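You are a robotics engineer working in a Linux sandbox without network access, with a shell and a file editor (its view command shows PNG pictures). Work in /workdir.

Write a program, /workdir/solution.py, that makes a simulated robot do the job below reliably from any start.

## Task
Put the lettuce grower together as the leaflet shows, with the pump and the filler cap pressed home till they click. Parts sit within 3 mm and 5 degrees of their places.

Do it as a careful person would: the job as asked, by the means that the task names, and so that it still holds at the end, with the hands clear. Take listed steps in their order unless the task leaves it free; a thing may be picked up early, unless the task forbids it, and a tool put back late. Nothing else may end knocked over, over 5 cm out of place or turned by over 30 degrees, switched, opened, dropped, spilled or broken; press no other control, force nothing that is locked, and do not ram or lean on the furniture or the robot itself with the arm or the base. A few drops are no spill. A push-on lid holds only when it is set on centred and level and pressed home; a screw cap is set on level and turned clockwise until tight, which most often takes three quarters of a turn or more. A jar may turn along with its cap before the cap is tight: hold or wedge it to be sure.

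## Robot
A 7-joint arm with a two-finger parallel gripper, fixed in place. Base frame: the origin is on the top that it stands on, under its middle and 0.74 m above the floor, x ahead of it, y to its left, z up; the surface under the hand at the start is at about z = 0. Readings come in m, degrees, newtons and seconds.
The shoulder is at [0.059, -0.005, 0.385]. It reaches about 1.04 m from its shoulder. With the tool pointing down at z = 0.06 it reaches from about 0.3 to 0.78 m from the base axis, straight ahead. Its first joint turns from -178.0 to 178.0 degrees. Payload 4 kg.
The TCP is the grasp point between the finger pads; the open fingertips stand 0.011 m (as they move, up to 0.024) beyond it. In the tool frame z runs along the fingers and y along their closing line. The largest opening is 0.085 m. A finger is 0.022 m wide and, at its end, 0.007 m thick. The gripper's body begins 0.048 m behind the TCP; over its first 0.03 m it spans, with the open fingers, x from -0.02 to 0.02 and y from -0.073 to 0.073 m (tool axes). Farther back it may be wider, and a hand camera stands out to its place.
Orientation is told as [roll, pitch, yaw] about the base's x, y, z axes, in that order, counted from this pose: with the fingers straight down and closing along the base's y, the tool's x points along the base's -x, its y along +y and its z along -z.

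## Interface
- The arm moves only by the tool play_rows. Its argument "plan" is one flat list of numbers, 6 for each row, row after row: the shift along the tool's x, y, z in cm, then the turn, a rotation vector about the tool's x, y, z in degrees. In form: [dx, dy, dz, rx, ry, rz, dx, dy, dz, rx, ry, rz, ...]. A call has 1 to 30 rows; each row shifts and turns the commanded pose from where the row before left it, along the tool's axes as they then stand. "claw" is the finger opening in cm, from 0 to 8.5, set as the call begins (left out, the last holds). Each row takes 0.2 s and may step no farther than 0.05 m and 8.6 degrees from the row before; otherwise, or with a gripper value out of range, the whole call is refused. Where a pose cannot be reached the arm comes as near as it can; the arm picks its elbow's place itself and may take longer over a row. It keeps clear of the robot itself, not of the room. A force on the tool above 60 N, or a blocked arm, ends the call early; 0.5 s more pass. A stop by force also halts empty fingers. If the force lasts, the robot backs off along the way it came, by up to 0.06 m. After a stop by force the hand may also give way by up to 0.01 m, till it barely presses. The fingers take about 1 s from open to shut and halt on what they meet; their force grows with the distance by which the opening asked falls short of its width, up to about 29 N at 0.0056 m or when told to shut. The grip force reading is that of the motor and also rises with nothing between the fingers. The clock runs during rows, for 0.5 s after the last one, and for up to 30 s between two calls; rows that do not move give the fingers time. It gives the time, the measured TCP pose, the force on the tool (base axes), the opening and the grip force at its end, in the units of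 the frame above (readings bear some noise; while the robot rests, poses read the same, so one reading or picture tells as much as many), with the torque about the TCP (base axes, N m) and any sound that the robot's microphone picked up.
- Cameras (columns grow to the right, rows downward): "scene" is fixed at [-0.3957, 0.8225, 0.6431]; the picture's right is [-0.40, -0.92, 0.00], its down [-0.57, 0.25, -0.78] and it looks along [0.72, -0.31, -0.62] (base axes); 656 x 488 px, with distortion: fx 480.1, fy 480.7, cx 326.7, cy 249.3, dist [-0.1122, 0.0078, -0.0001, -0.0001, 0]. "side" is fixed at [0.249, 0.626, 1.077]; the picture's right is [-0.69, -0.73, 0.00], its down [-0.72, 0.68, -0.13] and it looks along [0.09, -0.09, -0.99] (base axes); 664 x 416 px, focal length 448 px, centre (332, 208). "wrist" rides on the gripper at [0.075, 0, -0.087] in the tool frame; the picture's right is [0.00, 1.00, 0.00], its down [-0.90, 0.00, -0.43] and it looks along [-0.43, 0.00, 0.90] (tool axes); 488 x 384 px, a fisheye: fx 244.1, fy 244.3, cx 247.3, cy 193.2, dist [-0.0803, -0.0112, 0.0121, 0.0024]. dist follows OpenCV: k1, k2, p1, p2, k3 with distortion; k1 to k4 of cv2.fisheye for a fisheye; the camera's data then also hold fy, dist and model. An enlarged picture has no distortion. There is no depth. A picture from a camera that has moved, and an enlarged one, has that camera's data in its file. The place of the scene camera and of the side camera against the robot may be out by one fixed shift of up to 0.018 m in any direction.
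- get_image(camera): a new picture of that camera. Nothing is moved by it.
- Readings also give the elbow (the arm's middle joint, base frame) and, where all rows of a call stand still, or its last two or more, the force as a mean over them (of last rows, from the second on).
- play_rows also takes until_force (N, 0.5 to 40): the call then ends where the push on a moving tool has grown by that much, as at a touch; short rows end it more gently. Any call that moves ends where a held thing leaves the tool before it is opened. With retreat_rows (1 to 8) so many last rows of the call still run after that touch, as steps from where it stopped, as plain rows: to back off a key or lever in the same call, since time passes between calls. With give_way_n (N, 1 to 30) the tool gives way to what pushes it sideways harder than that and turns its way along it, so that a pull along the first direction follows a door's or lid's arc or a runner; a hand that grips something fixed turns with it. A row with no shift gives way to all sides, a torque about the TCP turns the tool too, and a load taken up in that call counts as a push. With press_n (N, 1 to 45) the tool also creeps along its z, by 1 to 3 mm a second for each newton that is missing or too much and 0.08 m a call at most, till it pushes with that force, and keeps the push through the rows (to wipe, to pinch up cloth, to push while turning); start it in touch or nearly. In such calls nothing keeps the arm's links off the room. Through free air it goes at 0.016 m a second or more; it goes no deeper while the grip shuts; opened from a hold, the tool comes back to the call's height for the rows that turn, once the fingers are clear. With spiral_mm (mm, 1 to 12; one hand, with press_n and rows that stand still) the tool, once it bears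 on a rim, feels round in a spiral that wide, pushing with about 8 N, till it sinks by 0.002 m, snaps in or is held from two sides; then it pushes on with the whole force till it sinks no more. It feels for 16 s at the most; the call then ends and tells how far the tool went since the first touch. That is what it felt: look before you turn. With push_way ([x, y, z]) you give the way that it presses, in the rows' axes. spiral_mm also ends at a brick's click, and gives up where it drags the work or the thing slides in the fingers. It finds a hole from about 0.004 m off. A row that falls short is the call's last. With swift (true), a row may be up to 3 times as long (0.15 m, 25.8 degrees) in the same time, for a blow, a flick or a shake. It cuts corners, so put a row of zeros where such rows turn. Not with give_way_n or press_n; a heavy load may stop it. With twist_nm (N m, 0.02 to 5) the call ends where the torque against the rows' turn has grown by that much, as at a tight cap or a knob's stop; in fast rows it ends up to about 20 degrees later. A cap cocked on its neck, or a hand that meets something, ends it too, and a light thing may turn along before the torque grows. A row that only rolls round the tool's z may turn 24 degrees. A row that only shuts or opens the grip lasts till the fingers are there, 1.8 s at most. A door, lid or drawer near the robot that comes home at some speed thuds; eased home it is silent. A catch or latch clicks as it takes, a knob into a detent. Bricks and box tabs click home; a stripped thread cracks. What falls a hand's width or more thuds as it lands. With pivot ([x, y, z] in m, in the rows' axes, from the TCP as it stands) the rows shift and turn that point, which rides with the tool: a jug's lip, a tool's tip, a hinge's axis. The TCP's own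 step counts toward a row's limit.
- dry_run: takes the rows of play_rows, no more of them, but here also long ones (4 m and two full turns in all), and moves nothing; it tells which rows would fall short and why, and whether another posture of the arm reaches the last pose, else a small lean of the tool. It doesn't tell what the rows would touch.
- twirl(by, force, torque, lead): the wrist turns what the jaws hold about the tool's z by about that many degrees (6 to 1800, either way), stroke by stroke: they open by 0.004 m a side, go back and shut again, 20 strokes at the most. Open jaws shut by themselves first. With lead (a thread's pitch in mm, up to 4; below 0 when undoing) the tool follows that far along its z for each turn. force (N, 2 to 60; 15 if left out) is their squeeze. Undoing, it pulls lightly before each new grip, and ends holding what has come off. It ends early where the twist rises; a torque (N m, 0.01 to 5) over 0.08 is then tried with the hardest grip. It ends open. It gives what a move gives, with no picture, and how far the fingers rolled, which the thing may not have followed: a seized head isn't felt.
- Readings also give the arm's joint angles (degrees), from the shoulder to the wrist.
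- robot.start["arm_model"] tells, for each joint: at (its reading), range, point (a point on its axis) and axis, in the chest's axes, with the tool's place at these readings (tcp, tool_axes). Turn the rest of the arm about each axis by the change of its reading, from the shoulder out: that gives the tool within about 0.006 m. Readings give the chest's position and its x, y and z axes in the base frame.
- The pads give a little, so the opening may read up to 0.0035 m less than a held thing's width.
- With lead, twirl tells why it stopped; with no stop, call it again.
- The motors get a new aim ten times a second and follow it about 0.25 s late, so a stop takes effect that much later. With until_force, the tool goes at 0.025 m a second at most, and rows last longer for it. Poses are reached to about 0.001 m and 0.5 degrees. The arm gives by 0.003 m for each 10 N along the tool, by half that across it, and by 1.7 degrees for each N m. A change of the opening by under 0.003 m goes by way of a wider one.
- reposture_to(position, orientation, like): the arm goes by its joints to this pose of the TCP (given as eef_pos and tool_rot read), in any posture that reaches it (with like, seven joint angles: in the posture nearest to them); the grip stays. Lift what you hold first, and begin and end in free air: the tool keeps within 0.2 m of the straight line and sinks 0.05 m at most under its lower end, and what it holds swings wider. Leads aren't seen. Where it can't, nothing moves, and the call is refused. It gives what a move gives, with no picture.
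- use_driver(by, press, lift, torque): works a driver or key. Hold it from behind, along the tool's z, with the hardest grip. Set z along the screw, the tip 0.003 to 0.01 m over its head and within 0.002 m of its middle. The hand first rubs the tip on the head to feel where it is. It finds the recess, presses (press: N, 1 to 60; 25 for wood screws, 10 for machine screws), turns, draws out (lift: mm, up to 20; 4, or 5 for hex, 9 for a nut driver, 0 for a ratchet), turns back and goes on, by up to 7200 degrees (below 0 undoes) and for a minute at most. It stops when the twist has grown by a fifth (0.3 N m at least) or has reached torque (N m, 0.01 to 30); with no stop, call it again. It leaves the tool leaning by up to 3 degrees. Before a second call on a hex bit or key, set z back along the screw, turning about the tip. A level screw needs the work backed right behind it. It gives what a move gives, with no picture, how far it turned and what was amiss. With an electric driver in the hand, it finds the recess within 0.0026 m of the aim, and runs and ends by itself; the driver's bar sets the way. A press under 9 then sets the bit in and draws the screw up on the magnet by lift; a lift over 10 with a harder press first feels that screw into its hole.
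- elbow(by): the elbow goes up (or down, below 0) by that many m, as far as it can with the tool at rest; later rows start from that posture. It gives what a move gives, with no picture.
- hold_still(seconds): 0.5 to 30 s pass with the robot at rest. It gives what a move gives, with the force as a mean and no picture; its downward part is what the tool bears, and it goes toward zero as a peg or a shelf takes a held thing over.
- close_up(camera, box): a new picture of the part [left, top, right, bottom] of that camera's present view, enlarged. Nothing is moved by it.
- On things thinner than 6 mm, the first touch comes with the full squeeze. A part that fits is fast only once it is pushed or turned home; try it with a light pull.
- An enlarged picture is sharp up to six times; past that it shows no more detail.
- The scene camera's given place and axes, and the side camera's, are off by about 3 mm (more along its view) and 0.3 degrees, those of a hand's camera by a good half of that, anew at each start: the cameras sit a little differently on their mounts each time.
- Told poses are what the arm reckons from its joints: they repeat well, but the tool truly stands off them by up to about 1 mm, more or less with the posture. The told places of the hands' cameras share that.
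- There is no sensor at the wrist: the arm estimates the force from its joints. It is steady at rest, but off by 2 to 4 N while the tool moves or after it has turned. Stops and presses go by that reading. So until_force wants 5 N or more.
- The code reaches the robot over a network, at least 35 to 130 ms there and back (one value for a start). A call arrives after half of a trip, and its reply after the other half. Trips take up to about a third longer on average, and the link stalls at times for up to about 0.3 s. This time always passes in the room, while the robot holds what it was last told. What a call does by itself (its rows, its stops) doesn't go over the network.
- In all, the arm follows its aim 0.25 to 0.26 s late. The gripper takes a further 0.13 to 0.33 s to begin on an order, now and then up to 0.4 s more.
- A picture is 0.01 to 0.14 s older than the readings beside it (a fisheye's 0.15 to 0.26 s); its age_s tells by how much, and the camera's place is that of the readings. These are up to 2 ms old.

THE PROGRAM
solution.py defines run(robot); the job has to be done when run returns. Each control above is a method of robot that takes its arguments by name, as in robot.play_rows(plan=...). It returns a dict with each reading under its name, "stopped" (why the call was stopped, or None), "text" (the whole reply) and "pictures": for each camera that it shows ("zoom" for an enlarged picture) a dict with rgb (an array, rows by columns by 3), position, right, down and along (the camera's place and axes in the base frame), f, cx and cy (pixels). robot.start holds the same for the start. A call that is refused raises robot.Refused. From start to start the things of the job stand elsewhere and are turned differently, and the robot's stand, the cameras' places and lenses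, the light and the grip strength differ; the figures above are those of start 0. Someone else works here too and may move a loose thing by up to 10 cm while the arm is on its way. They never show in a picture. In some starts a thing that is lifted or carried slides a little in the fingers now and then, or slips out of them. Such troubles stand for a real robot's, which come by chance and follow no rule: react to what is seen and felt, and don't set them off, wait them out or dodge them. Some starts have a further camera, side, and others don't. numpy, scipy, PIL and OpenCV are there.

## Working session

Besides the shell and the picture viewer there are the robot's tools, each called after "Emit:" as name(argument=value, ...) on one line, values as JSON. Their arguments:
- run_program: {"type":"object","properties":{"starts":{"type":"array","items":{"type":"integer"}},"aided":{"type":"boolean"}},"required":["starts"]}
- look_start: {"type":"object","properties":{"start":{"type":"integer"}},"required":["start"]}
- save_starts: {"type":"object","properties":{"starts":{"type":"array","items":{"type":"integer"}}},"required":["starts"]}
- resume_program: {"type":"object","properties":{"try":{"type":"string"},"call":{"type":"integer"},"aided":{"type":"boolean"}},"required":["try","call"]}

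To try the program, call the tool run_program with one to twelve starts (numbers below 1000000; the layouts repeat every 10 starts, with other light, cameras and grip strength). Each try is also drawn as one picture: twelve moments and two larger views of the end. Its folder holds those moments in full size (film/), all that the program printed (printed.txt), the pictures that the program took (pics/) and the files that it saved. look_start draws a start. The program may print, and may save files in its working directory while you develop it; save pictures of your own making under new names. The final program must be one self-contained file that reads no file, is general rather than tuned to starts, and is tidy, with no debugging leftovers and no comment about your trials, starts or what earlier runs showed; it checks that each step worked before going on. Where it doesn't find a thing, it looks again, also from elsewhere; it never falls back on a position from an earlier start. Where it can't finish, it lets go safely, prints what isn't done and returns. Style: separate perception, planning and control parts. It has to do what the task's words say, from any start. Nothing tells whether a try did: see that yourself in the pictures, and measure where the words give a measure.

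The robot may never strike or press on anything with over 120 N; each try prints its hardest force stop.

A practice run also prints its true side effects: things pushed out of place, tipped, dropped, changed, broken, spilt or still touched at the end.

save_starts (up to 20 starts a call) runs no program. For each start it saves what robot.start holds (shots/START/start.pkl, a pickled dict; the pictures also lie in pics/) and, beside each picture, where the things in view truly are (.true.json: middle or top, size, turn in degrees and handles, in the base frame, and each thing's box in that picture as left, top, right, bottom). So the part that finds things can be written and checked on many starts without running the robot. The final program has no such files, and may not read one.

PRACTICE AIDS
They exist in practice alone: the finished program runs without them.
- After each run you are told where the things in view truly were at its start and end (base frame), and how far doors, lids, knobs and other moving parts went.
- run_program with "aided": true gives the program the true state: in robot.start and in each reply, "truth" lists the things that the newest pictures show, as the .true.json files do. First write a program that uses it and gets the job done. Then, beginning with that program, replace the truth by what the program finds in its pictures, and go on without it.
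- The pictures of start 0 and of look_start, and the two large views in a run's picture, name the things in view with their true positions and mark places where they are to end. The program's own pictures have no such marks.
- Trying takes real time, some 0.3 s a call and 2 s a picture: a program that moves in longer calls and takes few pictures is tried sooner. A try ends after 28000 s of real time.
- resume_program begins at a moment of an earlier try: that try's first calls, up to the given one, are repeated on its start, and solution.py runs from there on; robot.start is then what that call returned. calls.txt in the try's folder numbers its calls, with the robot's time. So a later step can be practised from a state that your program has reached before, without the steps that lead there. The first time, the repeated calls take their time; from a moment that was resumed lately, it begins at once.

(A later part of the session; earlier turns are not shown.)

```bash
cd /workdir; sed -n 400,770p src/d_control.py
```

```text
    def examine(self, kind, patch, pose):
        """Looks closely for a part near a pose; gives a sighting that bears it out, or None."""
        views, solids = self.look_round(kind, pose), self.world.solids()
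        sighting = locate_post(pose, views, solids) if kind is POST else identify(kind, patch, views, solids)
        note("found " + kind.name, sighting, views, kind.outlines_at(sighting.pose), solids)
        if not plausible(kind, sighting, views, NO_BOXES, 0.4) or self.world.knows(kind, sighting.pose):
            return None
        if kind.mouth and not kind.has_heading(sighting.pose):
            zoom = self.eye.zoom(views[-1], sighting.pose.apply(kind.points))
            sighting.pose = way_up(kind, sighting.pose, zoom)
        return sighting

    def take_stock(self, views):
        """Sees whether the small parts near where one was lost have been pushed or knocked over."""
        world = self.world
        for part in [part for part in world.parts if not part.step and not part.kind.period]:
            if any(np.linalg.norm(part.pose.p - spot) < 130 for spot in world.trail):
                sighting = locate(part.kind, part.pose, views, span=14, others=world.solids(part))
                note("stock " + part.kind.name, sighting, views, part.kind.outlines_at(part.pose))
                if sighting.good(0.45):
                    part.pose = sighting.pose
                elif sighting.seen > 0.4:
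                    world.parts.remove(part)

    def hunt_post(self):
        """Looks for the post, from higher than it can stand, till pictures from all sides agree."""
        world, views = self.world, []
        for spots in ([*world.trail, *world.on_board(BOARD_SIGHTS)], world.on_board(TABLE_SIGHTS)):
            views += self.tour(spots, CRUISE_HEIGHT + 45)
            for guess in find_post(views, world.floors(), world.obstacles())[:2]:
                note("guess post", guess, views, POST.outlines)
                nearer = self.look_round(POST, guess.pose)
                sighting = locate_post(guess.pose, nearer + views, world.obstacles())
                note("found post", sighting, nearer + views, POST.outlines)
                if sighting.good(0.6):
                    return world.parts.append(Part(POST, sighting.pose))

    def hunt(self, kind):
        """Looks for a missing part, however it lies: where it was lost, then farther and farther."""
        world, tried = self.world, []
        if kind is POST:
            return self.hunt_post()
        for spots in filter(len, (world.trail, world.on_board(BOARD_SIGHTS), world.on_board(TABLE_SIGHTS))):
            views, sightings = self.tour(spots), []
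            if spots is world.trail:
                self.take_stock(views)
            guesses = [(patch, guess) for patch, guess
                       in fallen_patches(kind, views, world.floors(), world.solids(), world.trail)
                       if all(patch.apart(other)[0] > 20 for other in tried)
                       and not world.knows(kind, guess.pose)]
            for patch, guess in guesses[:3]:
                if all(sighting.support < 0.65 for sighting in sightings):
                    note("guess " + kind.name, guess, views, kind.outlines_at(guess.pose))
                    tried.append(patch)
                    sightings += filter(None, [self.examine(kind, patch, guess.pose)])
            if sightings:
                best = max(sightings, key=lambda sighting: sighting.support)
                return world.parts.append(Part(kind, best.pose))

    def confirm(self, part):
        """Sees how a part that was set down has come to rest."""
        kind, pose = part.kind, part.pose
        self.world.lose(part)
        patch = Pose.level(*pose.apply(kind.middle)[:2], kind.lowest(pose), pose.yaw)
        sighting = self.examine(kind, patch, pose)
        if sighting is None:
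            raise Mishap(f"the {kind.name} has not stayed where it was set down")
        part.pose = sighting.pose
        self.world.parts.append(part)


class Job:
    """Puts the grower together, part by part, checking each step."""

    def __init__(self, robot):
        self.arm, self.world = Arm(robot), World()
        self.pilot = Pilot(self.arm, self.world)
        self.scout = Scout(self.arm, self.pilot, self.world)

    # ---- taking and leaving parts ---------------------------------------------

    def plan(self, part, seat):
        """Plans how to take a part; of the fallen post, either end may become the top."""
        arm = self.arm
        for _ in range(2):
            plan = plan_fetch(arm.kinematics, self.world, part, seat, arm.joints, arm.aim, arm.width)
            if plan or part.kind is not POST or POST.stands(part.pose):
                return plan
            part.pose = POST.flipped(part.pose)

    def reach_for(self, part, seat):
        """Brings the open fingers round a part, looking again on the way in case it has moved."""
        arm, doubted = self.arm, False
        for _ in range(5):
            plan = self.plan(part, seat)
            if plan is None:
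                return None
            handling, trip = plan
            self.pilot.take(trip, width=handling.grip.opening)
            hover = arm.aim
            shift = self.scout.refind(part)
            if shift < 15:
                goal = part.pose @ handling.grip.pose
                arm.settle(goal.at_height(hover.p[2]))
                if not arm.feel_to(goal, force=9, step=5) and arm.tool.p[2] < goal.p[2] + 4:
                    arm.follow([[arm.tool.moved(1.5 * UP)]])
                arm.rest()
                if arm.tool.p[2] < goal.p[2] + 6 and (doubted and shift < 2
                                                      or self.scout.between_fingers(part)):
                    return handling
                note("descent", arm.reply["stopped"])
                self.pilot.lift_to(hover.p[2])
            doubted = shift < 15
        raise Mishap(f"the fingers cannot get round the {part.kind.name}")

    def take_hold(self, part, grip):
        arm, world = self.arm, self.world
        arm.set_fingers(0)
        if not -10 < arm.width - grip.width < 2.2:
            arm.set_fingers(grip.opening)
            self.pilot.lift_to(arm.tool.p[2] + hover_height(part.kind))
            raise Mishap(f"the fingers have not closed on the {part.kind.name}")
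        world.held, world.in_hand = part, in_fingers(arm.tool.inverse() @ part.pose, grip)
        if part.kind is POST and POST.stands(part.pose):
            self.draw_out()

    def draw_out(self):
        """Eases the post up out of its holder, turning the hand a little where it binds."""
        arm, start = self.arm, self.arm.aim
        for turn in (0, 0, 2, -2, 4, -4, 6, -6):
            turned = start.nudged(self.world.held.pose, (0, 0, 0, 0, 0, turn))
            arm.follow([[turned.at_height(arm.tool.p[2])]], step=2)
            arm.feel_to(turned.moved((POST.entry + 5) * UP), force=7, step=4)
            self.pilot.check_hold()
            note("draw", f"{turn} {arm.tool.p[2] - start.p[2]:.1f} {arm.reply['contact_force']}")
            if arm.tool.p[2] > start.p[2] + POST.entry - 3:
                return
        raise Mishap("the post sticks in its holder")

    def let_go(self, pose):
        part, self.world.held = self.world.held, None
        part.pose = pose
        self.arm.set_fingers(self.arm.width + RELEASE)
        self.pilot.follow([[self.arm.aim.moved(hover_height(part.kind) * UP)]])

    def set_down(self, pose):
        """Lowers the held part till it touches down at about this pose, and lets it go."""
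        arm, kind = self.arm, self.world.held.kind
        goal = pose @ self.world.in_hand.inverse()
        self.pilot.travel(goal.moved(aiming_height(kind) * UP))
        if arm.feel_to(goal.moved(8 * UP), force=7, step=4):
            arm.feel_to(goal.moved(-10 * UP), force=6, step=1.5)
        self.pilot.check_hold()
        note("set down", f"{arm.tool.p[2] - goal.p[2]:.1f} {arm.reply['contact_force']}")
        self.let_go(pose)

    def clear_way(self, part, seat):
        """Stands a loose neighbour that hems in a part or its seat somewhere else."""
        for other in self.world.in_the_way(part, seat):
            handling = self.reach_for(other, None)
            if handling:
                self.take_hold(other, handling.grip)
                return self.set_down(handling.rest)
        raise Mishap(f"no grip on the {part.kind.name} is free and within reach")

    def fetch(self, part, step):
        """Takes a part so that it can be fitted, first standing it up or freeing it if need be."""
        seat = self.world.seat_of(step)
        for _ in range(5):
            handling = self.reach_for(part, seat)
            if handling is None:
                self.clear_way(part, seat)
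                continue
            self.take_hold(part, handling.grip)
            if handling.fits:
                return handling
            self.set_down(handling.rest)
            self.scout.confirm(part)
        raise Mishap(f"the {part.kind.name} cannot be taken the right way up")

    # ---- fitting parts ----------------------------------------------------------

    def line_up(self, step, yaw):
        """Brings the held part over its seat; gives the tool's pose at which it will be home."""
        kind, world, lift = step.kind, self.world, aiming_height(step.kind) * UP

        def home():
            return seated_tool(kind, world.seat_of(step), world.in_hand.inverse(), yaw)

        for _ in range(4):
            if kind is DECK:
                self.pilot.travel(home().moved(lift + world.tank.R @ (0, -125, 0)))
                self.scout.refind_tank([self.scout.eye.look()], least=5)
            self.pilot.travel(home().moved(lift))
            view = self.scout.eye.look()
            self.scout.check_in_hand(view)
            if kind is not DECK:
                self.scout.refind_tank([view], least=0 if world.fitted(DECK) else 3.5)
            distance, angle = self.arm.aim.apart(home().moved(lift))
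            if distance < 8 and angle < 3:
                self.arm.settle(home().moved((kind.entry + 12) * UP))
                self.pilot.check_hold()
                return home()
        raise Mishap(f"the {kind.name} cannot be lined up")

    def insert(self, step, yaw):
        """Lines the held part up and lowers it till it is home."""
        kind, arm = step.kind, self.arm
        for attempt in range(5):
            try:
                goal = self.line_up(step, yaw)
            except Blocked:
                self.scout.refind_tank()
                continue
            arm.feel_to(goal.moved(-6 * UP), force=13 if kind.clicks else 7)
            if attempt and abs(arm.tool.p[2] - goal.p[2] - kind.entry) < 5:
                self.pilot.check_hold()
                arm.feel_round()
                note("spiral", arm.reply["text"][-300:])
                arm.feel_to(arm.tool.at_height(goal.p[2] - 6), force=7)
            self.pilot.check_hold()
            proud = arm.tool.p[2] - goal.p[2]
            note("insert", f"proud {proud:.1f} F {arm.reply['contact_force']} click {arm.clicked}")
            if -4.5 < proud < (25 if kind is POST else 3.5) or kind.clicks and arm.clicked:
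                return
            self.pilot.lift_to(goal.p[2] + aiming_height(kind))
        raise Mishap(f"the {kind.name} does not go into its place")

    def straighten_post(self, step):
        """Shifts the held hood along the tank till the post under it, which has play, is upright."""
        along = self.world.tank.R[:, 0]
        offset = ((self.world.tank @ step.seat).p - (self.arm.tool @ self.world.in_hand).p) @ along
        self.arm.follow([[self.arm.aim.moved(np.clip(offset, -3, 3) * along)]], step=1)

    def press_home(self, part, seat, force):
        """Presses on a part's top with the shut fingers."""
        arm = self.arm
        top = seat.apply(part.kind.points[:, 2].max() * UP)
        goal = Pose(hand_axes(self.world.tank.yaw + 180), top + fingertip(10) * UP)
        arm.set_fingers(0)
        self.pilot.travel(goal.moved(35 * UP))
        arm.feel_to(goal.moved(-(3 + 0.4 * force) * UP), force=force)
        note("press", f"{arm.tool.p[2] - goal.p[2]:.1f} {arm.reply['contact_force']} {arm.clicked}")
        self.pilot.lift_to(goal.p[2] + 60)
        arm.set_fingers(60)

    def finish_seating(self, part, step):
        """Presses a part that has not clicked, or the post where it stands proud."""
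        seat = self.world.seat_of(step)
        if part.step and part.kind.clicks and not self.arm.clicked:
            for force in (25, 40):
                if not self.arm.clicked:
                    self.press_home(part, seat, force)
            self.scout.check_seat(part, step)
        elif part.kind is POST and part in self.world.loose(POST) and part.pose.tilt < 4:
            self.press_home(part, part.pose, 15)
            self.scout.check_seat(part, step)
        part.clicked = self.arm.clicked

    def do_step(self, step):
        kind, world = step.kind, self.world
        if world.missing(kind):
            self.scout.hunt(kind)
        if not world.loose(kind):
            raise Mishap(f"no loose {kind.name} is to be seen")
        part = world.next_part(kind)
        self.arm.clicked = False
        if kind is DECK:
            self.scout.refind_tank(self.scout.look_round(TANK, world.tank))
        try:
            handling = self.fetch(part, step)
        except Mishap:
            if not world.held and part in world.parts:
                world.lose(part)
            raise
        self.insert(step, handling.place.yaw)
        if kind is HOOD:
            self.straighten_post(step)
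        self.let_go(world.seat_of(step))
        self.scout.check_seat(part, step, from_here=True)
        self.finish_seating(part, step)
        if not part.step:
            raise Mishap(f"the {kind.name} does not sit in its place")

    # ---- the job as a whole -----------------------------------------------------

    def after_slip(self):
        """Sees where a part that has left the fingers is, and whether it has knocked a dome off."""
        world, part, spot = self.world, self.world.held, self.arm.tool.p
        step = world.open_steps()[0]
        world.held = None
        world.lose(part, spot)
        self.arm.set_fingers(5)
        self.pilot.lift_to(spot[2] + 40)
        self.pilot.rise()
        self.arm.set_fingers(MAX_OPENING)
        if part.kind is step.kind and np.linalg.norm((world.seat_of(step).p - spot)[:2]) < 60:
            found = Part(part.kind, part.pose)
            world.parts.append(found)
            self.scout.check_seat(found, step)
            self.finish_seating(found, step)
        if world.missing(part.kind):
            self.scout.hunt(part.kind)
        for dome in () if world.missing(POST) else world.fitted(DOME):
            self.scout.check_seat(dome, dome.step)

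    def empty_hand(self):
        """Puts back whatever a step that went wrong has left in the fingers."""
        if self.world.held:
            self.arm.rest()
            if self.pilot.has_lost_hold():
                self.after_slip()
            else:
                self.set_down(self.world.held.pose)

    def advance(self):
        """Does what is next."""
        if self.world.held:
            self.empty_hand()
        elif not self.world.surveyed:
            self.scout.survey()
        else:
            self.do_step(self.world.open_steps()[0])

    def withdraw(self):
        """Leaves anything still held on what is under it, and takes the hand clear."""
        arm = self.arm
        try:
            if self.world.held:
                arm.feel_to(arm.aim.at_height(0), force=6, step=4)
                self.let_go(arm.tool @ self.world.in_hand)
            self.pilot.rise()
        except (Mishap, arm.robot.Refused) as mishap:
            print("The hand is not clear:", mishap)

    def report(self):
        steps = self.world.open_steps()
        if steps:
            print("Not fitted:", ", ".join(step.kind.name for step in steps))
        for part in self.world.fitted():
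            if part.kind.clicks and not part.clicked:
                print(f"The {part.kind.name} is in its place, but no click was heard.")
        if not steps:
            print("The grower is put together.")

    def run(self):
        failures = {}
        while self.world.open_steps() and max(failures.values(), default=0) < 7:
            step = self.world.open_steps()[0]
            try:
                self.advance()
            except Exception as mishap:     # a refused call or a degenerate fit is a setback too
                note("mishap", str(mishap))
                print(f"Setback with the {step.kind.name}: {mishap}")
                failures[step] = failures.get(step, 0) + 1
                self.arm.aim = self.arm.tool
        self.withdraw()
        self.report()


def run(robot):
    Job(robot).run()
```

```bash
cd /workdir; cat src/c_planning.py
```

```text
# =============================================================================
# Planning
# =============================================================================

class Mishap(Exception):
    """A step did not go as planned and has to be tried again."""


class Blocked(Mishap):
    """The hand met something where nothing was known to be."""


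SHOULDER = np.array([60.0, 0.0, 385.0])
JOINT_COMFORT = np.array([(-165, 165), (-115, 115), (-120, 120), (24, 141),
                          (-160, 160), (-110, 110), (-162, 162)])
SWIVELS = (-20, -45, 5, -70, 30)    # angles of the third joint, which swings the elbow aside
CRUISE_HEIGHT = 350.0
CROSSING_HEIGHT = 100.0             # nothing that the hand carries crosses the board lower than this

# Spots in the board's frame from over which the camera sees the whole board, and the table round it.
BOARD_SIGHTS = ((-340, 85), (-290, -125), (-10, -45), (270, -15))
TABLE_SIGHTS = ((-480, 0), (-300, 230), (-150, -170), (0, 200), (150, -170), (440, -100))


def azimuth(point):
    return bearing(point - SHOULDER)


def radius(point):
    return np.linalg.norm(point[:2] - SHOULDER[:2])


def polar(angle, distance, z):
    return np.array([SHOULDER[0] + distance * np.cos(np.radians(angle)),
                     SHOULDER[1] + distance * np.sin(np.radians(angle)), z])


def steps_between(start, goal):
    """Evenly spaced poses after start, up to goal."""
    shift, turn = goal.p - start.p, rotation_vector(start.R.T @ goal.R)
    count = int(np.ceil(max(np.linalg.norm(shift) / 30, np.linalg.norm(turn) / 10)))
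    return [Pose(start.R @ rotation(turn * i / count), start.p + shift * i / count)
            for i in range(1, count + 1)]


class Kinematics:
    """The arm's joints, from the model that the robot gives at the start."""

    def __init__(self, start):
        model = start["arm_model"]
        chest = Pose(np.transpose(start["chest axes"]), 1000 * np.array(start["chest position"]))
        self.home = np.array(model["at"])
        self.points = chest.apply(1000 * np.array(model["point"]))
        self.axes = unit(np.array(model["axis"]) @ chest.R.T)
        self.tool = chest @ Pose(Rotation.from_matrix(np.transpose(model["tool_axes"])).as_matrix(),
                                 1000 * np.array(model["tcp"]))

    def forward(self, joints):
        """The tool's pose and each joint's point and axis."""
        R, p, points, axes = np.eye(3), np.zeros(3), [], []
        for point, axis, turn in zip(self.points, self.axes,
                                     rotation(self.axes * (joints - self.home)[:, None])):
            points.append(R @ point + p)
            axes.append(R @ axis)
            R, p = R @ turn, p + R @ (point - turn @ point)
        return Pose(R, p) @ self.tool, np.array(points), np.array(axes)

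    def solve(self, joints, goal, free=np.ones(7)):
        """The joint angles at a pose, reached by the least motion; None if they are a strain."""
        if np.linalg.norm(goal.p - 310 * goal.R[:, 2] - SHOULDER) > 730:
            return None
        for _ in range(30):
            tool, points, axes = self.forward(joints)
            error = np.append(goal.p - tool.p, 300 * np.radians(rotation_vector(goal.R @ tool.R.T)))
            if np.linalg.norm(error) < 1.5:
                return joints if self.comfortable(joints, points) else None
            jacobian = np.vstack([np.cross(axes, tool.p - points).T, 300 * axes.T]) * free
            step = jacobian.T @ np.linalg.solve(jacobian @ jacobian.T + 30 * np.eye(6), error)
            joints = wrap(joints + np.degrees(step) * min(1, 0.4 / np.abs(step).max()))
        return None

    @staticmethod
    def comfortable(joints, points):
        links = np.vstack([np.linspace(points[a], points[b], 12) for a, b in ((1, 3), (3, 5), (5, 6))])
        off_mast = np.linalg.norm(links[:, :2] - MAST_AXIS, axis=1).min() - MAST_RADIUS
        return off_mast > 72 and ((joints > JOINT_COMFORT[:, 0]) & (joints < JOINT_COMFORT[:, 1])).all()

    def posture(self, goal, swivel):
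        """Joint angles for a pose, with the elbow up and the third joint at swivel."""
        seed = [azimuth(goal.p) + 0.6 * swivel, 35, swivel, 90, 0, 55,
                wrap(180 + goal.yaw - azimuth(goal.p) + 0.4 * swivel)]
        return self.solve(np.array(seed), goal, free=np.arange(7) != 2)

    def track(self, joints, poses):
        """The joint angles after a way through the poses; None if the arm cannot follow it."""
        for pose in itertools.chain(*map(steps_between, poses, poses[1:])):
            previous, joints = joints, self.solve(joints, pose)
            if joints is None or np.abs(joints - previous).max() > 22:
                return None
        return joints


@dataclass(eq=False)
class Part:
    """A part of the kit and where it was last seen."""
    kind: Kind
    pose: Pose
    step: "Step" = None     # the step that it has been fitted in
    clicked: bool = False


@dataclass(eq=False)
class Step:
    """A step of the leaflet: a kind of part and its seat in the tank's frame."""
    kind: Kind
    seat: Pose


def leaflet_steps():
    steps = [(PUMP, (98, 0, 8)), (DECK, (0, 0, 70)), (CAP, (105, 0, 82))]
    for kind, z in ((BASKET, 42), (POD, 46), (DOME, 85)):
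        steps += [(kind, (x, 0, z)) for x in HOLES]
    steps += [(POST, (0, SOCKET_Y, 20)), (HOOD, (0, 0, 219))]
    return [Step(kind, Pose(p=place)) for kind, place in steps]


class World:
    """What is known about the tank, the parts and the hand's load."""

    def __init__(self):
        self.tank = None
        self.first_tank = None      # where the tank stood at first, which tells where the board is
        self.steps = leaflet_steps()
        self.parts = []
        self.surveyed = False
        self.trail = []             # spots at which to look first for a lost part
        self.held = None            # the part in the fingers
        self.in_hand = None         # its pose in the tool frame

    def loose(self, kind):
        return [part for part in self.parts if part.kind is kind and not part.step]

    def fitted(self, kind=None):
        return [part for part in self.parts if part.step and kind in (None, part.kind)]

    def missing(self, kind):
        return KIT[kind] - sum(part.kind is kind for part in self.parts)

    def knows(self, kind, pose):
        """Whether a known part of this kind's colour is where a part at this pose would be."""
        return any(np.linalg.norm(part.pose.apply(part.kind.middle) - pose.apply(kind.middle)) < 22
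                   for part in self.parts if part.kind.colour == kind.colour)

    def lose(self, part, spot=None):
        """Forgets a part, which may be anywhere from its last pose to a spot where it was missed."""
        start = part.pose.p
        way = np.zeros(3) if spot is None else spot - start
        aside = self.tank.R @ (40, 60, 0)
        self.trail = [(start + 0.3 * way - aside) * (1, 1, 0), (start + 0.8 * way + aside) * (1, 1, 0)]
        self.parts.remove(part)

    def next_part(self, kind):
        """The loose part to take next: one that has fallen, else the one nearest to the tank."""
        return min(self.loose(kind), key=lambda part: (
            part.pose.tilt < 5 and part.pose.p[2] < BOARD_TOP + 5, part.pose.apart(self.tank)[0]))

    def in_the_way(self, part, seat):
        """The other loose parts that are close to a part's seat or to the part, the closest first."""
        zone = part.kind.solid.at(seat) + part.kind.solid.at(part.pose)
        gaps = {other: other.kind.solid.at(other.pose).gap(zone, 100)
                for other in self.parts if other is not part and not other.step}
        return sorted((other for other in gaps if gaps[other] < 100), key=gaps.get)

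    def open_steps(self):
        return [step for step in self.steps if all(part.step is not step for part in self.parts)]

    def seat_of(self, step):
        """Where a step's part belongs; the hood goes where the post's top is."""
        seat = self.tank @ step.seat
        if step.kind is HOOD:
            top = self.fitted(POST)[0].pose.apply(POST.size[2] * UP)
            return seat.moved((top - seat.apply((0, SOCKET_Y, 0))) * (1, 1, 0))
        return seat

    def move_tank(self, pose):
        for part in self.fitted():
            part.pose = pose @ self.tank.inverse() @ part.pose
        self.tank = pose

    def solids(self, *without):
        """The boxes of the tank and of every part but the one in hand and those named."""
        boxes = TANK.solid.at(self.tank) if self.tank else NO_BOXES
        for part in self.parts:
            if part not in (self.held, *without):
                boxes += part.kind.solid.at(part.pose)
        return boxes

    def obstacles(self, *without):
        behind = BEHIND_TANK.at(self.first_tank) if self.first_tank else NO_BOXES
        return STAND + behind + self.solids(*without)

    def board(self, margin=0.0):
        return Area(self.first_tank @ BOARD_MIDDLE, *(half + margin for half in BOARD_HALF))

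    def on_board(self, spots):
        return self.board().frame.apply([(*spot, 0) for spot in spots])

    def floors(self):
        """The levels on which a part may come to rest, from the top down."""
        board = self.board()
        floors = [Area(self.tank.moved((82 if self.fitted(DECK) else 4) * UP), *TANK.size[:2]), board,
                  Area(board.frame.at_height(0), board.half_x + 200, board.half_y + 50)]
        if len(self.fitted(DOME)) == KIT[DOME]:
            floors.insert(0, Area(self.tank @ Pose(p=(np.mean(HOLES), 0, 123)), 95, 24))
        return floors

    def free_spots(self, part):
        """A few spots on the board, well apart, that have room round them and are easy to reach."""
        obstacles, board = self.obstacles(part), self.board(margin=-60)
        column = Boxes.of([(-25, 25, -25, 25, 0, 120)])

        def cost(spot):
            room = column.at(board.frame.moved(spot - board.frame.p)).gap(obstacles, 110)
            return 0.2 * abs(radius(spot) - 500) - room

        spots = []
        for spot in sorted(Map(board, BOARD_TOP, cell=38).points.reshape(-1, 3), key=cost):
            if all(np.linalg.norm(spot - other) > 90 for other in spots):
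                spots.append(spot)
        return spots[:4]


@dataclass(eq=False)
class Grip:
    pose: Pose              # the tool in the part's frame
    width: float            # the part's width between the fingers
    cost: float = 0.0
    spare: float = 24.0     # how much wider the fingers come down

    @property
    def opening(self):
        return min(MAX_OPENING, self.width + self.spare)


@dataclass(eq=False)
class Handling:
    """How a part is to be taken and set down."""
    grip: Grip
    pick: Pose              # the tool where it takes the part
    place: Pose             # the tool where it leaves it
    fits: bool              # whether it goes into its seat, or only to where it can be taken anew

    @property
    def rest(self):
        return self.place @ self.grip.pose.inverse()


SPINS = np.arange(-180, 180, 15)
RELEASE = 8.0               # how far the fingers open to let a part go


def hover_height(kind):
    return 75 if kind is POST else 60


def aiming_height(kind):
    """How far over its seat a part is lined up: clear of the mouth even if it has slid."""
    return kind.entry + 10 + slide_margin(kind)


def slide_margin(kind):
    return 25 if kind.period else 7


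def laden_hand(kind, in_hand, width):
    """The hand with a part in it, and the room that the part takes if it slides."""
    sunk = in_hand @ Pose(p=-(slide_margin(kind) - 7) * UP)
    return hand_boxes(width) + kind.solid.at(in_hand) + kind.solid.at(sunk)


def top_grips(part):
    """Grips by which a standing part can be fitted."""
    kind = part.kind
    for lean, yaw in itertools.product(kind.leans, kind.grip_yaws or SPINS - part.pose.yaw):
        axes = hand_axes(yaw, lean)
        corner = 0 if kind is POST else 7 * abs(np.sin(np.radians(lean)))
        pinch = np.array(kind.pinch) + (4 + corner) * UP
        yield Grip(Pose(axes, pinch - (fingertip(kind.width) - 4) * axes[:, 2]), kind.width,
                   cost=0.25 * abs(lean - kind.leans[0]))


def bar_grips(part):
    """Grips beside the hood's neck, by which it can be moved though not fitted."""
    for x, yaw, lean in itertools.product((-45, 45), (0, 180), (0, 15)) if part.kind is HOOD else ():
        axes = hand_axes(yaw, lean)
        yield Grip(Pose(axes, (x, 0, 9) - (fingertip(50) - 4) * axes[:, 2]), 50, cost=4)


def side_grips(part, leans=range(-180, 180, 10)):
    """Grips across a round part or the post, however it stands or lies."""
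    kind = part.kind
    for yaw in SPINS[::6] if kind.period else SPINS:
        width = np.ptp(kind.points @ hand_axes(yaw)[:, 1])
        for lean, waist, depth in itertools.product(leans, kind.waists,
                                                    (7, 2, -3) if kind.period else (7,)):
            axes = hand_axes(yaw, lean)
            pose = Pose(axes, waist * UP - (fingertip(width) - depth) * axes[:, 2])
            yield Grip(pose, width, cost=30 * abs(part.pose.R[2] @ axes[:, 1]) - depth / 2)


def lifting_grips(part):
    """More grips on a lying part, across it or from end to end, by which to lay it elsewhere."""
    kind, length = part.kind, np.ptp(part.kind.points[:, 2])
    for grip in side_grips(part):
        for shift in (0, length / 2 - kind.waists[0], length / 4 - kind.waists[0]):
            if shift == 0 or kind is not POST:
                yield Grip(grip.pose.moved(shift * UP), grip.width, grip.cost + abs(shift) / 5)
    for spin, roll in itertools.product(SPINS, (-90, 90)) if length < MAX_OPENING - 10 else ():
        axes = rotation(spin * UP) @ rotation([roll, 0, 0])
        yield Grip(Pose(axes, length / 2 * UP - (fingertip(length) - 7) * axes[:, 2]), length, cost=6)


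def spun(pose, grip, yaws):
    """A part's pose, spun about its own axis so that the grip has each of these yaws in it."""
    return [pose @ Pose.level(0, 0, 0, yaw - grip.yaw) for yaw in yaws]


def seatings(kind, seat, grip):
    """The poses of a part in its seat that look the same but lead to other poses of the tool."""
    if kind.period:
        return [seat @ Pose.level(0, 0, 0, turn) for turn in np.arange(0, 360, kind.period)]
    return spun(seat, grip, SPINS)


def room_for(kind, pose, grip, spare, obstacles):
    """The least clearance of the hand as it comes down to a part and shuts; below 0 if it has none."""
    tool, floor = pose @ grip.pose, kind.lowest(pose)
    if abs(tool.R[2, 1]) > (0.3 if kind.lying else 0.7) or tool.tilt < 117:
        return -np.inf
    if (finger_boxes(grip.width).at(tool).lowest() < floor + 1
            or WRIST_AND_CAMERA.at(tool).lowest() < floor + 12):
        return -np.inf
    opening = min(MAX_OPENING, grip.width + spare)
    hand = hand_boxes(opening)
    swept = Boxes.of([(-11, 11, side * grip.width / 2, side * opening / 2, -15, fingertip(grip.width))
                      for side in (-1, 1)])
    return min(swept.at(tool).gap(obstacles, 8),
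               *(hand.at(tool.moved(rise * UP)).gap(obstacles, 8) for rise in (0, 30, 70)))


def pose_key(pose):
    return *(pose.p.round() + 0), *(pose.R.round(2) + 0).flat


def pairings(world, part, grips, goals, tool, fits=False):
    """Handlings by these grips to any of their goals that have room at both ends, the best first."""
    kind, obstacles = part.kind, world.obstacles(part) + BOARD.at(world.first_tank)
    options, rooms = [], {}
    for grip in grips:
        pick = part.pose @ grip.pose
        pick_room = room_for(kind, part.pose, grip, grip.spare, obstacles)
        if -20 < pick_room <= -1:
            grip = replace(grip, cost=grip.cost + 8, spare=10)
            pick_room = room_for(kind, part.pose, grip, grip.spare, obstacles)
        for goal in goals(grip.pose) if pick_room > -1 else ():
            place = goal @ grip.pose
            key = pose_key(place)
            if key not in rooms:
                rooms[key] = room_for(kind, goal, grip, RELEASE, obstacles)
            if rooms[key] > -1:
                cost = (grip.cost + (8 - pick_room) ** 2 / 3 - rooms[key]
                        + 0.08 * abs(wrap(place.yaw - pick.yaw))
                        + 0.03 * abs(wrap(pick.yaw - tool.yaw))
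                        + (0.06 * abs(wrap(place.yaw - world.tank.yaw - 180)) if fits
                           else 0.1 * (180 - min(pick.tilt, place.tilt))))
                options.append((cost, Handling(grip, pick, place, fits)))
    return [handling for _, handling in sorted(options, key=lambda option: option[0])]


def rests(world, part, tilt):
    """Poses at a given tilt in which a part can be left on the board with room round it."""
    kind, obstacles = part.kind, world.obstacles(part)
    poses = [kind.resting(tipped(world.tank.yaw + heading, tilt), spot)
             for spot in world.free_spots(part) for heading in SPINS[::2]]
    return [pose for pose in poses if kind.solid.at(pose).gap(obstacles) > 15]


def ways_to_fit(world, part, seat, tool):
    kind = part.kind
    grips = (top_grips(part) if kind.stands(part.pose)
             else side_grips(part, kind.leans) if kind is POST else ())
    return pairings(world, part, grips, lambda grip: seatings(kind, seat, grip), tool, fits=True)


def ways_to_stand(world, part, tool):
    kind = part.kind
    if kind is POST:
        return []
    poses = rests(world, part, 0)
    if kind.period:
        return pairings(world, part, [*top_grips(part), *bar_grips(part)], lambda grip: poses, tool)
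    return pairings(world, part, top_grips(part) if kind.stands(part.pose) else side_grips(part),
                    lambda grip: [spun(pose, grip, [0])[0] for pose in poses], tool)


def ways_to_lay(world, part, tool):
    kind = part.kind
    if kind.stands(part.pose) or not kind.lying:
        return []
    poses = rests(world, part, kind.lying)
    if not kind.has_heading(part.pose):
        return pairings(world, part, side_grips(part),
                        lambda grip: [goal for pose in poses for goal in spun(pose, grip, (0, 180))],
                        tool)
    spin = Pose.level(0, 0, 0, bearing(part.pose.R[2] * (-1, 1, 1)))
    poses = [pose @ spin for pose in poses]
    return pairings(world, part, lifting_grips(part), lambda grip: poses, tool)


def within_reach(kinematics, kind, candidates):
    """Those handlings for both ends of which the arm has a posture."""
    verdicts = {}

    def reachable(pose, top):
        key = pose_key(pose)
        if key not in verdicts:
            postures = (kinematics.posture(pose.at_height(top), swivel) for swivel in SWIVELS)
            verdicts[key] = any(joints is not None and kinematics.solve(joints, pose) is not None
                                for joints in postures)
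        return verdicts[key]

    for handling in candidates:
        ends = handling.pick, handling.place
        hang = max(end.p[2] - kind.lowest(end @ handling.grip.pose.inverse()) for end in ends)
        top = max(150 + hang, handling.place.p[2] + aiming_height(kind) + 8)
        if all(reachable(end, top) for end in ends):
            yield handling


def arc(start, goal, turn):
    """Poses from start to goal on a curve round the robot, with the tool turning by turn."""
    sweep_angle = wrap(azimuth(goal.p) - azimuth(start.p))
    rest = rotation_vector(start.R.T @ rotation(-turn * UP) @ goal.R)
    count = int(max(1, np.linalg.norm(goal.p - start.p) / 25, abs(turn) / 8, np.linalg.norm(rest) / 6))
    return [Pose(rotation(t * turn * UP) @ start.R @ rotation(t * rest),
                 polar(azimuth(start.p) + t * sweep_angle,
                       (1 - t) * radius(start.p) + t * radius(goal.p),
                       (1 - t) * start.p[2] + t * goal.p[2]))
            for t in np.linspace(0, 1, count + 1)]


def way_out(start, body, obstacles):
    """The poses that take a body, if need be, from under something to where it can rise."""
    above = obstacles.centre[:, 2] - obstacles.half[:, 2] > body.at(start).lowest() + 25
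    roofs = Boxes(obstacles.R[above], obstacles.centre[above], obstacles.half[above])

    def headroom(pose):
        return min(body.at(pose.moved(rise * UP)).gap(roofs, 12) for rise in range(15, 121, 15))

    if headroom(start) > min(3, body.at(start).gap(roofs, 12) - 1):
        return [start]
    lifted = start.moved(8 * UP)
    for distance, angle in itertools.product(range(20, 161, 15), range(0, 360, 30)):
        way = rotation(angle * UP)[:, 0]
        if headroom(lifted.moved(distance * way)) >= 10 and all(
                body.at(lifted.moved(step * way)).gap(obstacles, 12) > 2
                for step in range(10, distance + 1, 10)):
            return [start, lifted, lifted.moved(distance * way)]
    return [start]


def crossing(start, goal, turn, heights, body, obstacles):
    """The lowest clear curve from over start to over goal; None if there is none."""
    for z in heights:
        poses = arc(start.at_height(max(z, start.p[2])), goal.at_height(max(z, goal.p[2])), turn)
        if all(body.at(pose).lowest() > CROSSING_HEIGHT and body.at(pose).gap(obstacles, 15) >= 12
               for pose in poses):
            return poses
    return None


@dataclass
class Trip:
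    """The legs of a path and, if the posture has to change first, where and to what."""
    legs: list
    end_joints: np.ndarray
    station: Pose = None
    station_joints: np.ndarray = None


def plan_route(kinematics, joints, start, goal, body, obstacles):
    """A trip up, across and down that the arm can follow from its posture; or None."""
    exits = way_out(start, body, obstacles)
    sweep_angle = wrap(azimuth(goal.p) - azimuth(start.p))
    turn = wrap(joints[6] + goal.yaw - start.yaw - sweep_angle) - joints[6] + sweep_angle
    for floor in sorted({goal.p[2], min(start.p[2], goal.p[2])}, reverse=True):
        poses = crossing(exits[-1], goal, turn, np.arange(floor, 520, 12), body, obstacles)
        end_joints = poses and kinematics.track(joints, [*exits, *poses, goal])
        if end_joints is not None:
            return Trip([[pose] for pose in exits[1:]] + [poses[:1], poses[1:], [goal]], end_joints)
    return None


def station_near(goal, reach):
    """A pose high over everything, at a given reach, on the way to or from a goal."""
    return Pose(goal.R, polar(azimuth(goal.p), reach, max(CRUISE_HEIGHT, goal.p[2])))


def trips(kinematics, joints, start, goal, body, obstacles):
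    """Clear ways to a goal: directly, then by way of stations where the posture is changed."""
    direct = plan_route(kinematics, joints, start, goal, body, obstacles)
    if direct:
        yield direct
    for reach, swivel in itertools.product((np.clip(radius(goal.p), 380, 560), 470), SWIVELS):
        station = station_near(goal, reach)
        posture = kinematics.posture(station, swivel)
        trip = posture is not None and plan_route(kinematics, posture, station, goal, body, obstacles)
        if trip:
            yield Trip(trip.legs, trip.end_joints, station, posture)


def can_carry(kinematics, world, part, handling, joints):
    """Whether the arm, from its posture over a part, can take it and bring it to its place."""
    kind, pick, place = part.kind, handling.pick, handling.place
    over_place = place.moved(aiming_height(kind) * UP)
    joints = kinematics.track(joints, [pick.moved(hover_height(kind) * UP), pick])
    carry = joints is not None and plan_route(
        kinematics, joints, pick, over_place,
        laden_hand(kind, handling.grip.pose.inverse(), handling.grip.width), world.obstacles(part))
    return bool(carry) and kinematics.track(carry.end_joints, [over_place, place]) is not None


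def first_doable(kinematics, world, part, candidates, joints, start, width):
    """The first of the handlings that the arm can go through, with a trip to it; or None."""
    for handling in itertools.islice(candidates, 16):
        hover = handling.pick.moved(hover_height(part.kind) * UP)
        body = hand_boxes(max(width, handling.grip.opening))
        for trip in trips(kinematics, joints, start, hover, body, world.obstacles()):
            if can_carry(kinematics, world, part, handling, trip.end_joints):
                return handling, trip
    return None


def plan_fetch(kinematics, world, part, seat, joints, start, width):
    """How to fit a part; failing that, how to stand it or lay it more handily; or None.

    Without a seat the part is only to be stood out of the way.
    """
    def options(tool):
        yield ways_to_fit(world, part, seat, tool) if seat else []
        yield ways_to_stand(world, part, tool)
        yield ways_to_lay(world, part, tool)

    def leads_on(handling):
        rest = handling.rest
        stands = part.kind.stands(rest)
        if handling.fits or stands and not seat:
            return True
        key = (*rest.apply(part.kind.middle).round(-1), *rest.R[:, 2].round(1))
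        if key not in verdicts and len(verdicts) < 25:
            before, part.pose = part.pose, rest
            verdicts[key] = any(any(within_reach(kinematics, part.kind, ways[:60]))
                                for ways in itertools.islice(options(handling.place), 2 - stands))
            part.pose = before
        return verdicts.get(key)

    for ways in options(start):
        verdicts = {}
        ways = filter(leads_on, within_reach(kinematics, part.kind, ways))
        plan = first_doable(kinematics, world, part, ways, joints, start, width)
        if plan:
            return plan
    return None


def plan_rise(kinematics, joints, start, body, obstacles):
    """Legs of a path up to cruising height, drawing the hand in where the arm is stretched."""
    for reach in (np.clip(radius(start.p), 380, 600), 470):
        trip = plan_route(kinematics, joints, start, station_near(start, reach), body, obstacles)
        if trip:
            return trip.legs
    exits = way_out(start, body, obstacles)
    return [[pose] for pose in (*exits[1:], exits[-1].moved(90 * UP), station_near(start, 470))]


def in_fingers(seen, grip):
    """A part's pose in the tool once the pads have squared and centred it, from its pose before."""
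    planned = grip.pose.inverse()
    pinch = grip.pose.apply(fingertip(grip.width) * UP)
    return planned.moved((seen.apply(pinch) - planned.apply(pinch)) * (1, 0, 1))


def as_it_settles(kind, seat):
    """A part's pose in its seat once it is let go: the hood sags a little on its post."""
    if kind is HOOD:
        return seat.nudged(seat @ Pose(p=(0, SOCKET_Y, 0)), (0, 0, 0, 3.5, 0, 0))
    return seat


def seated_tool(kind, seat, grip, yaw):
    """The tool's pose, with about this yaw, at which a part held by this grip is in its seat."""
    if not kind.period:
        return seat @ Pose.level(0, 0, 0, yaw - (seat @ grip).yaw) @ grip
    return min((pose @ grip for pose in seatings(kind, seat, grip)),
               key=lambda tool: abs(wrap(tool.yaw - yaw)))


def viewpoint(target, yaw, height):
    """A pose, fingers down, from which the wrist camera has a target in mid-picture."""
    axes = hand_axes(yaw)
    ahead = 0.3 * (height - CAMERA_IN_HAND[2] - target[2]) - CAMERA_IN_HAND[0]
    return Pose(axes, np.append(target[:2], height) + ahead * axes[:, 0])
```

```bash
cd /workdir; cp -r src src_v3; cat dev/shim.py; cat dev/show.py; cat runs/044_start52/printed.txt | tail -30; cd dev; python3 show.py 044_start52 'deck' 4 | tail -60
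```

```text
# ---- development shim ----
import sys, pickle, traceback, time as _time
REC = dict(calls=[], notes=[])
_STATE = dict(truth={}, job=None)


class _Recorder:
    def __init__(self, robot):
        self._r = robot; self.start = robot.start; self.Refused = robot.Refused
        REC['start'] = self._slim(robot.start)

    def _slim(self, r):
        r = dict(r)
        if 'pictures' in r:
            r['pictures'] = {k: {**p, 'rgb': cv2.imencode('.png', np.ascontiguousarray(p['rgb']), [cv2.IMWRITE_PNG_COMPRESSION, 1])[1]} for k, p in r['pictures'].items()}
        return r

    def __getattr__(self, name):
        def call(**kw):
            r = getattr(self._r, name)(**kw)
            for p in (r.get('pictures') or {}).values(): p['call'] = len(REC['calls'])
            if r.get('truth') and r.get('pictures'): _STATE['truth'] = r['truth']
            REC['calls'].append((name, kw, self._slim(r)))
            if r.get('heard') or (r.get('stopped') and 'until_force' not in kw):
                note('event', f"{name} heard={r.get('heard')} stopped={str(r.get('stopped'))[:120]} w={r.get('width')} at={r.get('eef_pos')}")
            return r
        return call


def _snapshot(job):
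    P = lambda p: p and (p.R.copy(), p.p.copy()); w = job.world
    return dict(tank=P(w.tank), first=P(w.first_tank), parts=[(p.kind.name, P(p.pose), p.step and w.steps.index(p.step), p is w.held) for p in w.parts],
                in_hand=P(w.in_hand), aim=P(job.arm.aim), mount=job.scout.eye.mount.copy())


def _restore(job, snap):
    P = lambda p: p and Pose(*p); w = job.world
    kinds = {k.name: k for k in KIT}
    w.tank, w.first_tank = P(snap['tank']), P(snap['first'])
    w.parts = [Part(kinds[n], P(a), None if s is None else w.steps[s]) for n, a, s, h in snap['parts']]
    w.held = next((p for p, s in zip(w.parts, snap['parts']) if s[3]), None)
    w.in_hand = P(snap['in_hand']); job.scout.eye.mount[:] = snap['mount']


def note(tag, s=None, views=(), outlines=None, others=NO_BOXES, was=None):
    d = dict(tag=tag, call=len(REC['calls']), truth=_STATE['truth'])
    if isinstance(s, Sighting):
        box = lambda b: (b.R, b.centre, b.half)
        d.update(pose=(s.pose.R, s.pose.p), q=(s.support, s.firmness, s.seen), mount=_STATE['job'].scout.eye.mount.copy(), dmount=s.mount,
                 views=[(v.picture.get('call'), v.tool.R, v.tool.p) for v in views], outlines=[(o.cue, o.points) for o in outlines], others=box(others),
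                 was=None if was is None else (was.R, was.p))
    else:
        d['text'] = str(s)
    d['snap'] = _snapshot(_STATE['job'])
    REC['notes'].append(d)
    if tag == 'mishap':
        print(len(REC['calls']), end=' ')
        if not isinstance(sys.exc_info()[1], Mishap): print(traceback.format_exc()[-700:])
        _STATE['job'].arm.robot.get_image(camera='scene')
        _STATE['job'].arm.robot.get_image(camera='wrist')


def run(robot):
    job = _STATE['job'] = Job(_Recorder(robot))
    try:
        globals().get('experiment', Job.run)(job)
    except Exception:
        print(traceback.format_exc()[-900:])
    finally:
        REC['end'] = robot.get_image(camera='scene').get('truth')
        pickle.dump(REC, open('rec.pkl', 'wb'))
from lib import *
import re
r=Rec(sys.argv[1]); pat=sys.argv[2] if len(sys.argv)>2 else '.'
N=[n for n in r.notes if re.search(pat,f"{n['call']} {n['tag']}")]
for n in N: print(line(n))
if len(sys.argv)>3:
    c=int(sys.argv[3]); mont([picture(r,n,vi,min(680,1380//c)) for n in N if 'pose' in n for vi in (range(len(n['views'])) if len(sys.argv)>4 else [0])],c)
print('calls',len(r.calls),'time',[c[2].get('time_s') for c in r.calls if c[2].get('time_s')][-1])
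59 Setback with the deck: the deck has left the fingers
168 Setback with the deck: no loose deck is to be seen
222 Setback with the deck: no loose deck is to be seen
276 Setback with the deck: no loose deck is to be seen
330 Setback with the deck: no loose deck is to be seen
384 Setback with the deck: no loose deck is to be seen
442 Setback with the deck: no loose deck is to be seen
Not fitted: deck, filler cap
 222 found deck        s0.13 f0.10 v0.99 err [ 75.6 111.3 -35. ] y-120.0 tilt 0.0/46
 228 guess deck        s0.36 f0.15 v0.80 err [ -4.8 -26.4 -35. ] y-179.9 tilt 0.0/46
 232 found deck        s0.32 f0.09 v0.85 err [  9.7 -20.2 -35. ] y-180.0 tilt 0.0/46
 232 guess deck        s0.23 f0.13 v0.73 err [ -48.9 -129.7  -31. ] y-105.0 tilt 0.0/46
 236 found deck        s0.14 f0.08 v0.81 err [ -48.6 -141.7  -31. ] y-130.4 tilt 0.0/46
 236 guess deck        s0.14 f0.07 v0.84 err [-37.  -60.6 -31. ] y46.8 tilt 0.0/46
 240 found deck        s0.11 f0.05 v0.84 err [-35.3 -83.3 -31. ] y56.8 tilt 0.0/46
 248 guess deck        s0.28 f0.27 v0.75 err [ 10.4 -17.6 -35. ] y-179.9 tilt 0.0/46
 252 found deck        s0.33 f0.11 v0.83 err [  6.3 -21.9 -35. ] y-179.9 tilt 0.0/46
 252 guess deck        s0.16 f0.07 v0.56 err [-25.9 -89.4 -31. ] y-123.2 tilt 0.0/46
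 256 found deck        s0.11 f0.05 v0.67 err [  7.8 -87.6 -31. ] y-120.1 tilt 0.0/46
 256 guess deck        s0.15 f0.09 v0.52 err [ -39.2 -126.1  -31. ] y-117.1 tilt 0.0/46
 260 found deck        s0.13 f0.07 v0.74 err [ -27.1 -127.   -31. ] y-126.0 tilt 0.0/46
 272 guess deck        s0.13 f0.06 v0.75 err [ 70.8  84.1 -35. ] y-157.8 tilt 0.0/46
 276 found deck        s0.09 f0.05 v0.95 err [ 57.4  77.9 -35. ] y-146.1 tilt 0.0/46
 282 guess deck        s0.38 f0.18 v0.81 err [ -0.  -23.3 -35. ] y-179.9 tilt 0.0/46
 286 found deck        s0.32 f0.09 v0.84 err [  6.9 -21.5 -35. ] y-179.9 tilt 0.0/46
 286 guess deck        s0.23 f0.11 v0.74 err [ -49.5 -129.9  -31. ] y-105.3 tilt 0.0/46
 290 found deck        s0.14 f0.06 v0.81 err [ -46.  -140.9  -31. ] y-128.2 tilt 0.0/46
 290 guess deck        s0.13 f0.05 v0.81 err [-33.4 -80.5 -31. ] y58.8 tilt 0.0/46
 294 found deck        s0.11 f0.05 v0.83 err [-36.7 -82.7 -31. ] y55.8 tilt 0.0/46
 302 guess deck        s0.28 f0.28 v0.75 err [ 10.8 -17.6 -35. ] y-179.9 tilt 0.0/46
 306 found deck        s0.31 f0.07 v0.83 err [  7.7 -21.  -35. ] y-179.8 tilt 0.0/46
 306 guess deck        s0.16 f0.10 v0.49 err [ -29.6 -136.   -31. ] y-108.7 tilt 0.0/46
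 310 found deck        s0.11 f0.02 v0.81 err [ -24.9 -126.6  -31. ] y67.3 tilt 0.0/46
 310 guess deck        s0.17 f0.08 v0.56 err [-27.  -88.8 -31. ] y-122.5 tilt 0.0/46
 314 found deck        s0.15 f0.09 v0.69 err [  9.9 -87.6 -31. ] y60.4 tilt 0.0/46
 326 guess deck        s0.11 f0.05 v0.75 err [ 61.9  80.8 -35. ] y-154.8 tilt 0.0/46
 330 found deck        s0.09 f0.04 v0.95 err [ 62.1  78.7 -35. ] y-147.9 tilt 0.0/46
 336 guess deck        s0.34 f0.22 v0.91 err [  7.5 -12.6 -35. ] y-3.4 tilt 0.0/46
 340 found deck        s0.27 f0.10 v0.82 err [  6.3 -22.  -35. ] y-179.9 tilt 0.0/46
 340 guess deck        s0.23 f0.14 v0.74 err [ -49.5 -129.7  -31. ] y-105.4 tilt 0.0/46
 344 found deck        s0.13 f0.05 v0.73 err [ -21.3 -129.   -31. ] y-123.1 tilt 0.0/46
 344 guess deck        s0.12 f0.05 v0.90 err [ 96.6  86.9 -35. ] y60.5 tilt 0.0/46
 348 found deck        s0.10 f0.07 v0.99 err [ 92.6 105.  -35. ] y-124.7 tilt 0.0/46
 356 guess deck        s0.29 f0.27 v0.75 err [ 10.5 -17.7 -35. ] y-179.9 tilt 0.0/46
 360 found deck        s0.32 f0.09 v0.83 err [  5.7 -22.3 -35. ] y-179.9 tilt 0.0/46
 360 guess deck        s0.17 f0.11 v0.53 err [ -29.  -121.9  -31. ] y-127.3 tilt 0.0/46
 364 found deck        s0.09 f0.05 v0.74 err [   0.2 -162.   -31. ] y-117.6 tilt 0.0/46
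 364 guess deck        s0.15 f0.03 v0.68 err [-35.5 -91.3 -31. ] y55.3 tilt 0.0/46
 368 found deck        s0.12 f0.04 v0.68 err [ -1.2 -87.9 -31. ] y-119.3 tilt 0.0/46
 380 guess deck        s0.13 f0.08 v0.75 err [ 62.   80.6 -35. ] y-155.3 tilt 0.0/46
 384 found deck        s0.10 f0.03 v0.94 err [ 56.1  79.9 -35. ] y-142.7 tilt 0.0/46
 390 guess deck        s0.40 f0.19 v0.80 err [ -1.2 -24.4 -35. ] y-180.0 tilt 0.0/46
 394 found deck        s0.32 f0.11 v0.84 err [  4.7 -23.1 -35. ] y-179.9 tilt 0.0/46
 394 guess deck        s0.26 f0.18 v0.74 err [ -49.5 -129.6  -31. ] y-105.5 tilt 0.0/46
 398 found deck        s0.11 f0.07 v0.74 err [ -22.7 -127.8  -31. ] y-124.5 tilt 0.0/46
 398 guess deck        s0.12 f0.07 v0.88 err [ 99.5  86.5 -35. ] y63.0 tilt 0.0/46
 402 found deck        s0.09 f0.08 v0.96 err [ 94.5  89.5 -35. ] y53.4 tilt 0.0/46
 410 guess deck        s0.29 f0.28 v0.75 err [ 10.8 -17.6 -35. ] y-180.0 tilt 0.0/46
 414 found deck        s0.32 f0.09 v0.83 err [  9.  -20.4 -35. ] y-179.8 tilt 0.0/46
 414 guess deck        s0.15 f0.11 v0.58 err [ -4.6 -90.7 -31. ] y-122.7 tilt 0.0/46
 418 found deck        s0.13 f0.08 v0.66 err [  3.6 -89.4 -31. ] y-112.5 tilt 0.0/46
 418 guess deck        s0.14 f0.13 v0.52 err [ -36.5 -129.5  -31. ] y-131.6 tilt 0.0/46
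 422 found deck        s0.11 f0.08 v0.71 err [ -24.6 -130.6  -31. ] y-118.9 tilt 0.0/46
 434 guess deck        s0.13 f0.06 v0.59 err [ -30.2 -169.8  -31. ] y-109.6 tilt 0.0/46
 438 found deck        s0.09 f0.05 v0.80 err [ -23.9 -164.3  -31. ] y65.6 tilt 0.0/46
 438 guess deck        s0.13 f0.08 v0.75 err [ 64.9  79.8 -35. ] y-153.7 tilt 0.0/46
 442 found deck        s0.10 f0.05 v0.95 err [ 56.8  80.5 -35. ] y-143.0 tilt 0.0/46
calls 445 time 1242.5
```

View /workdir/v.png

```text
read_image /workdir/v.png failed: ret.returncode=1, ret.stderr=b'convert: the picture is 1380x8970 pixels; each side may be at most 4096\n'
```

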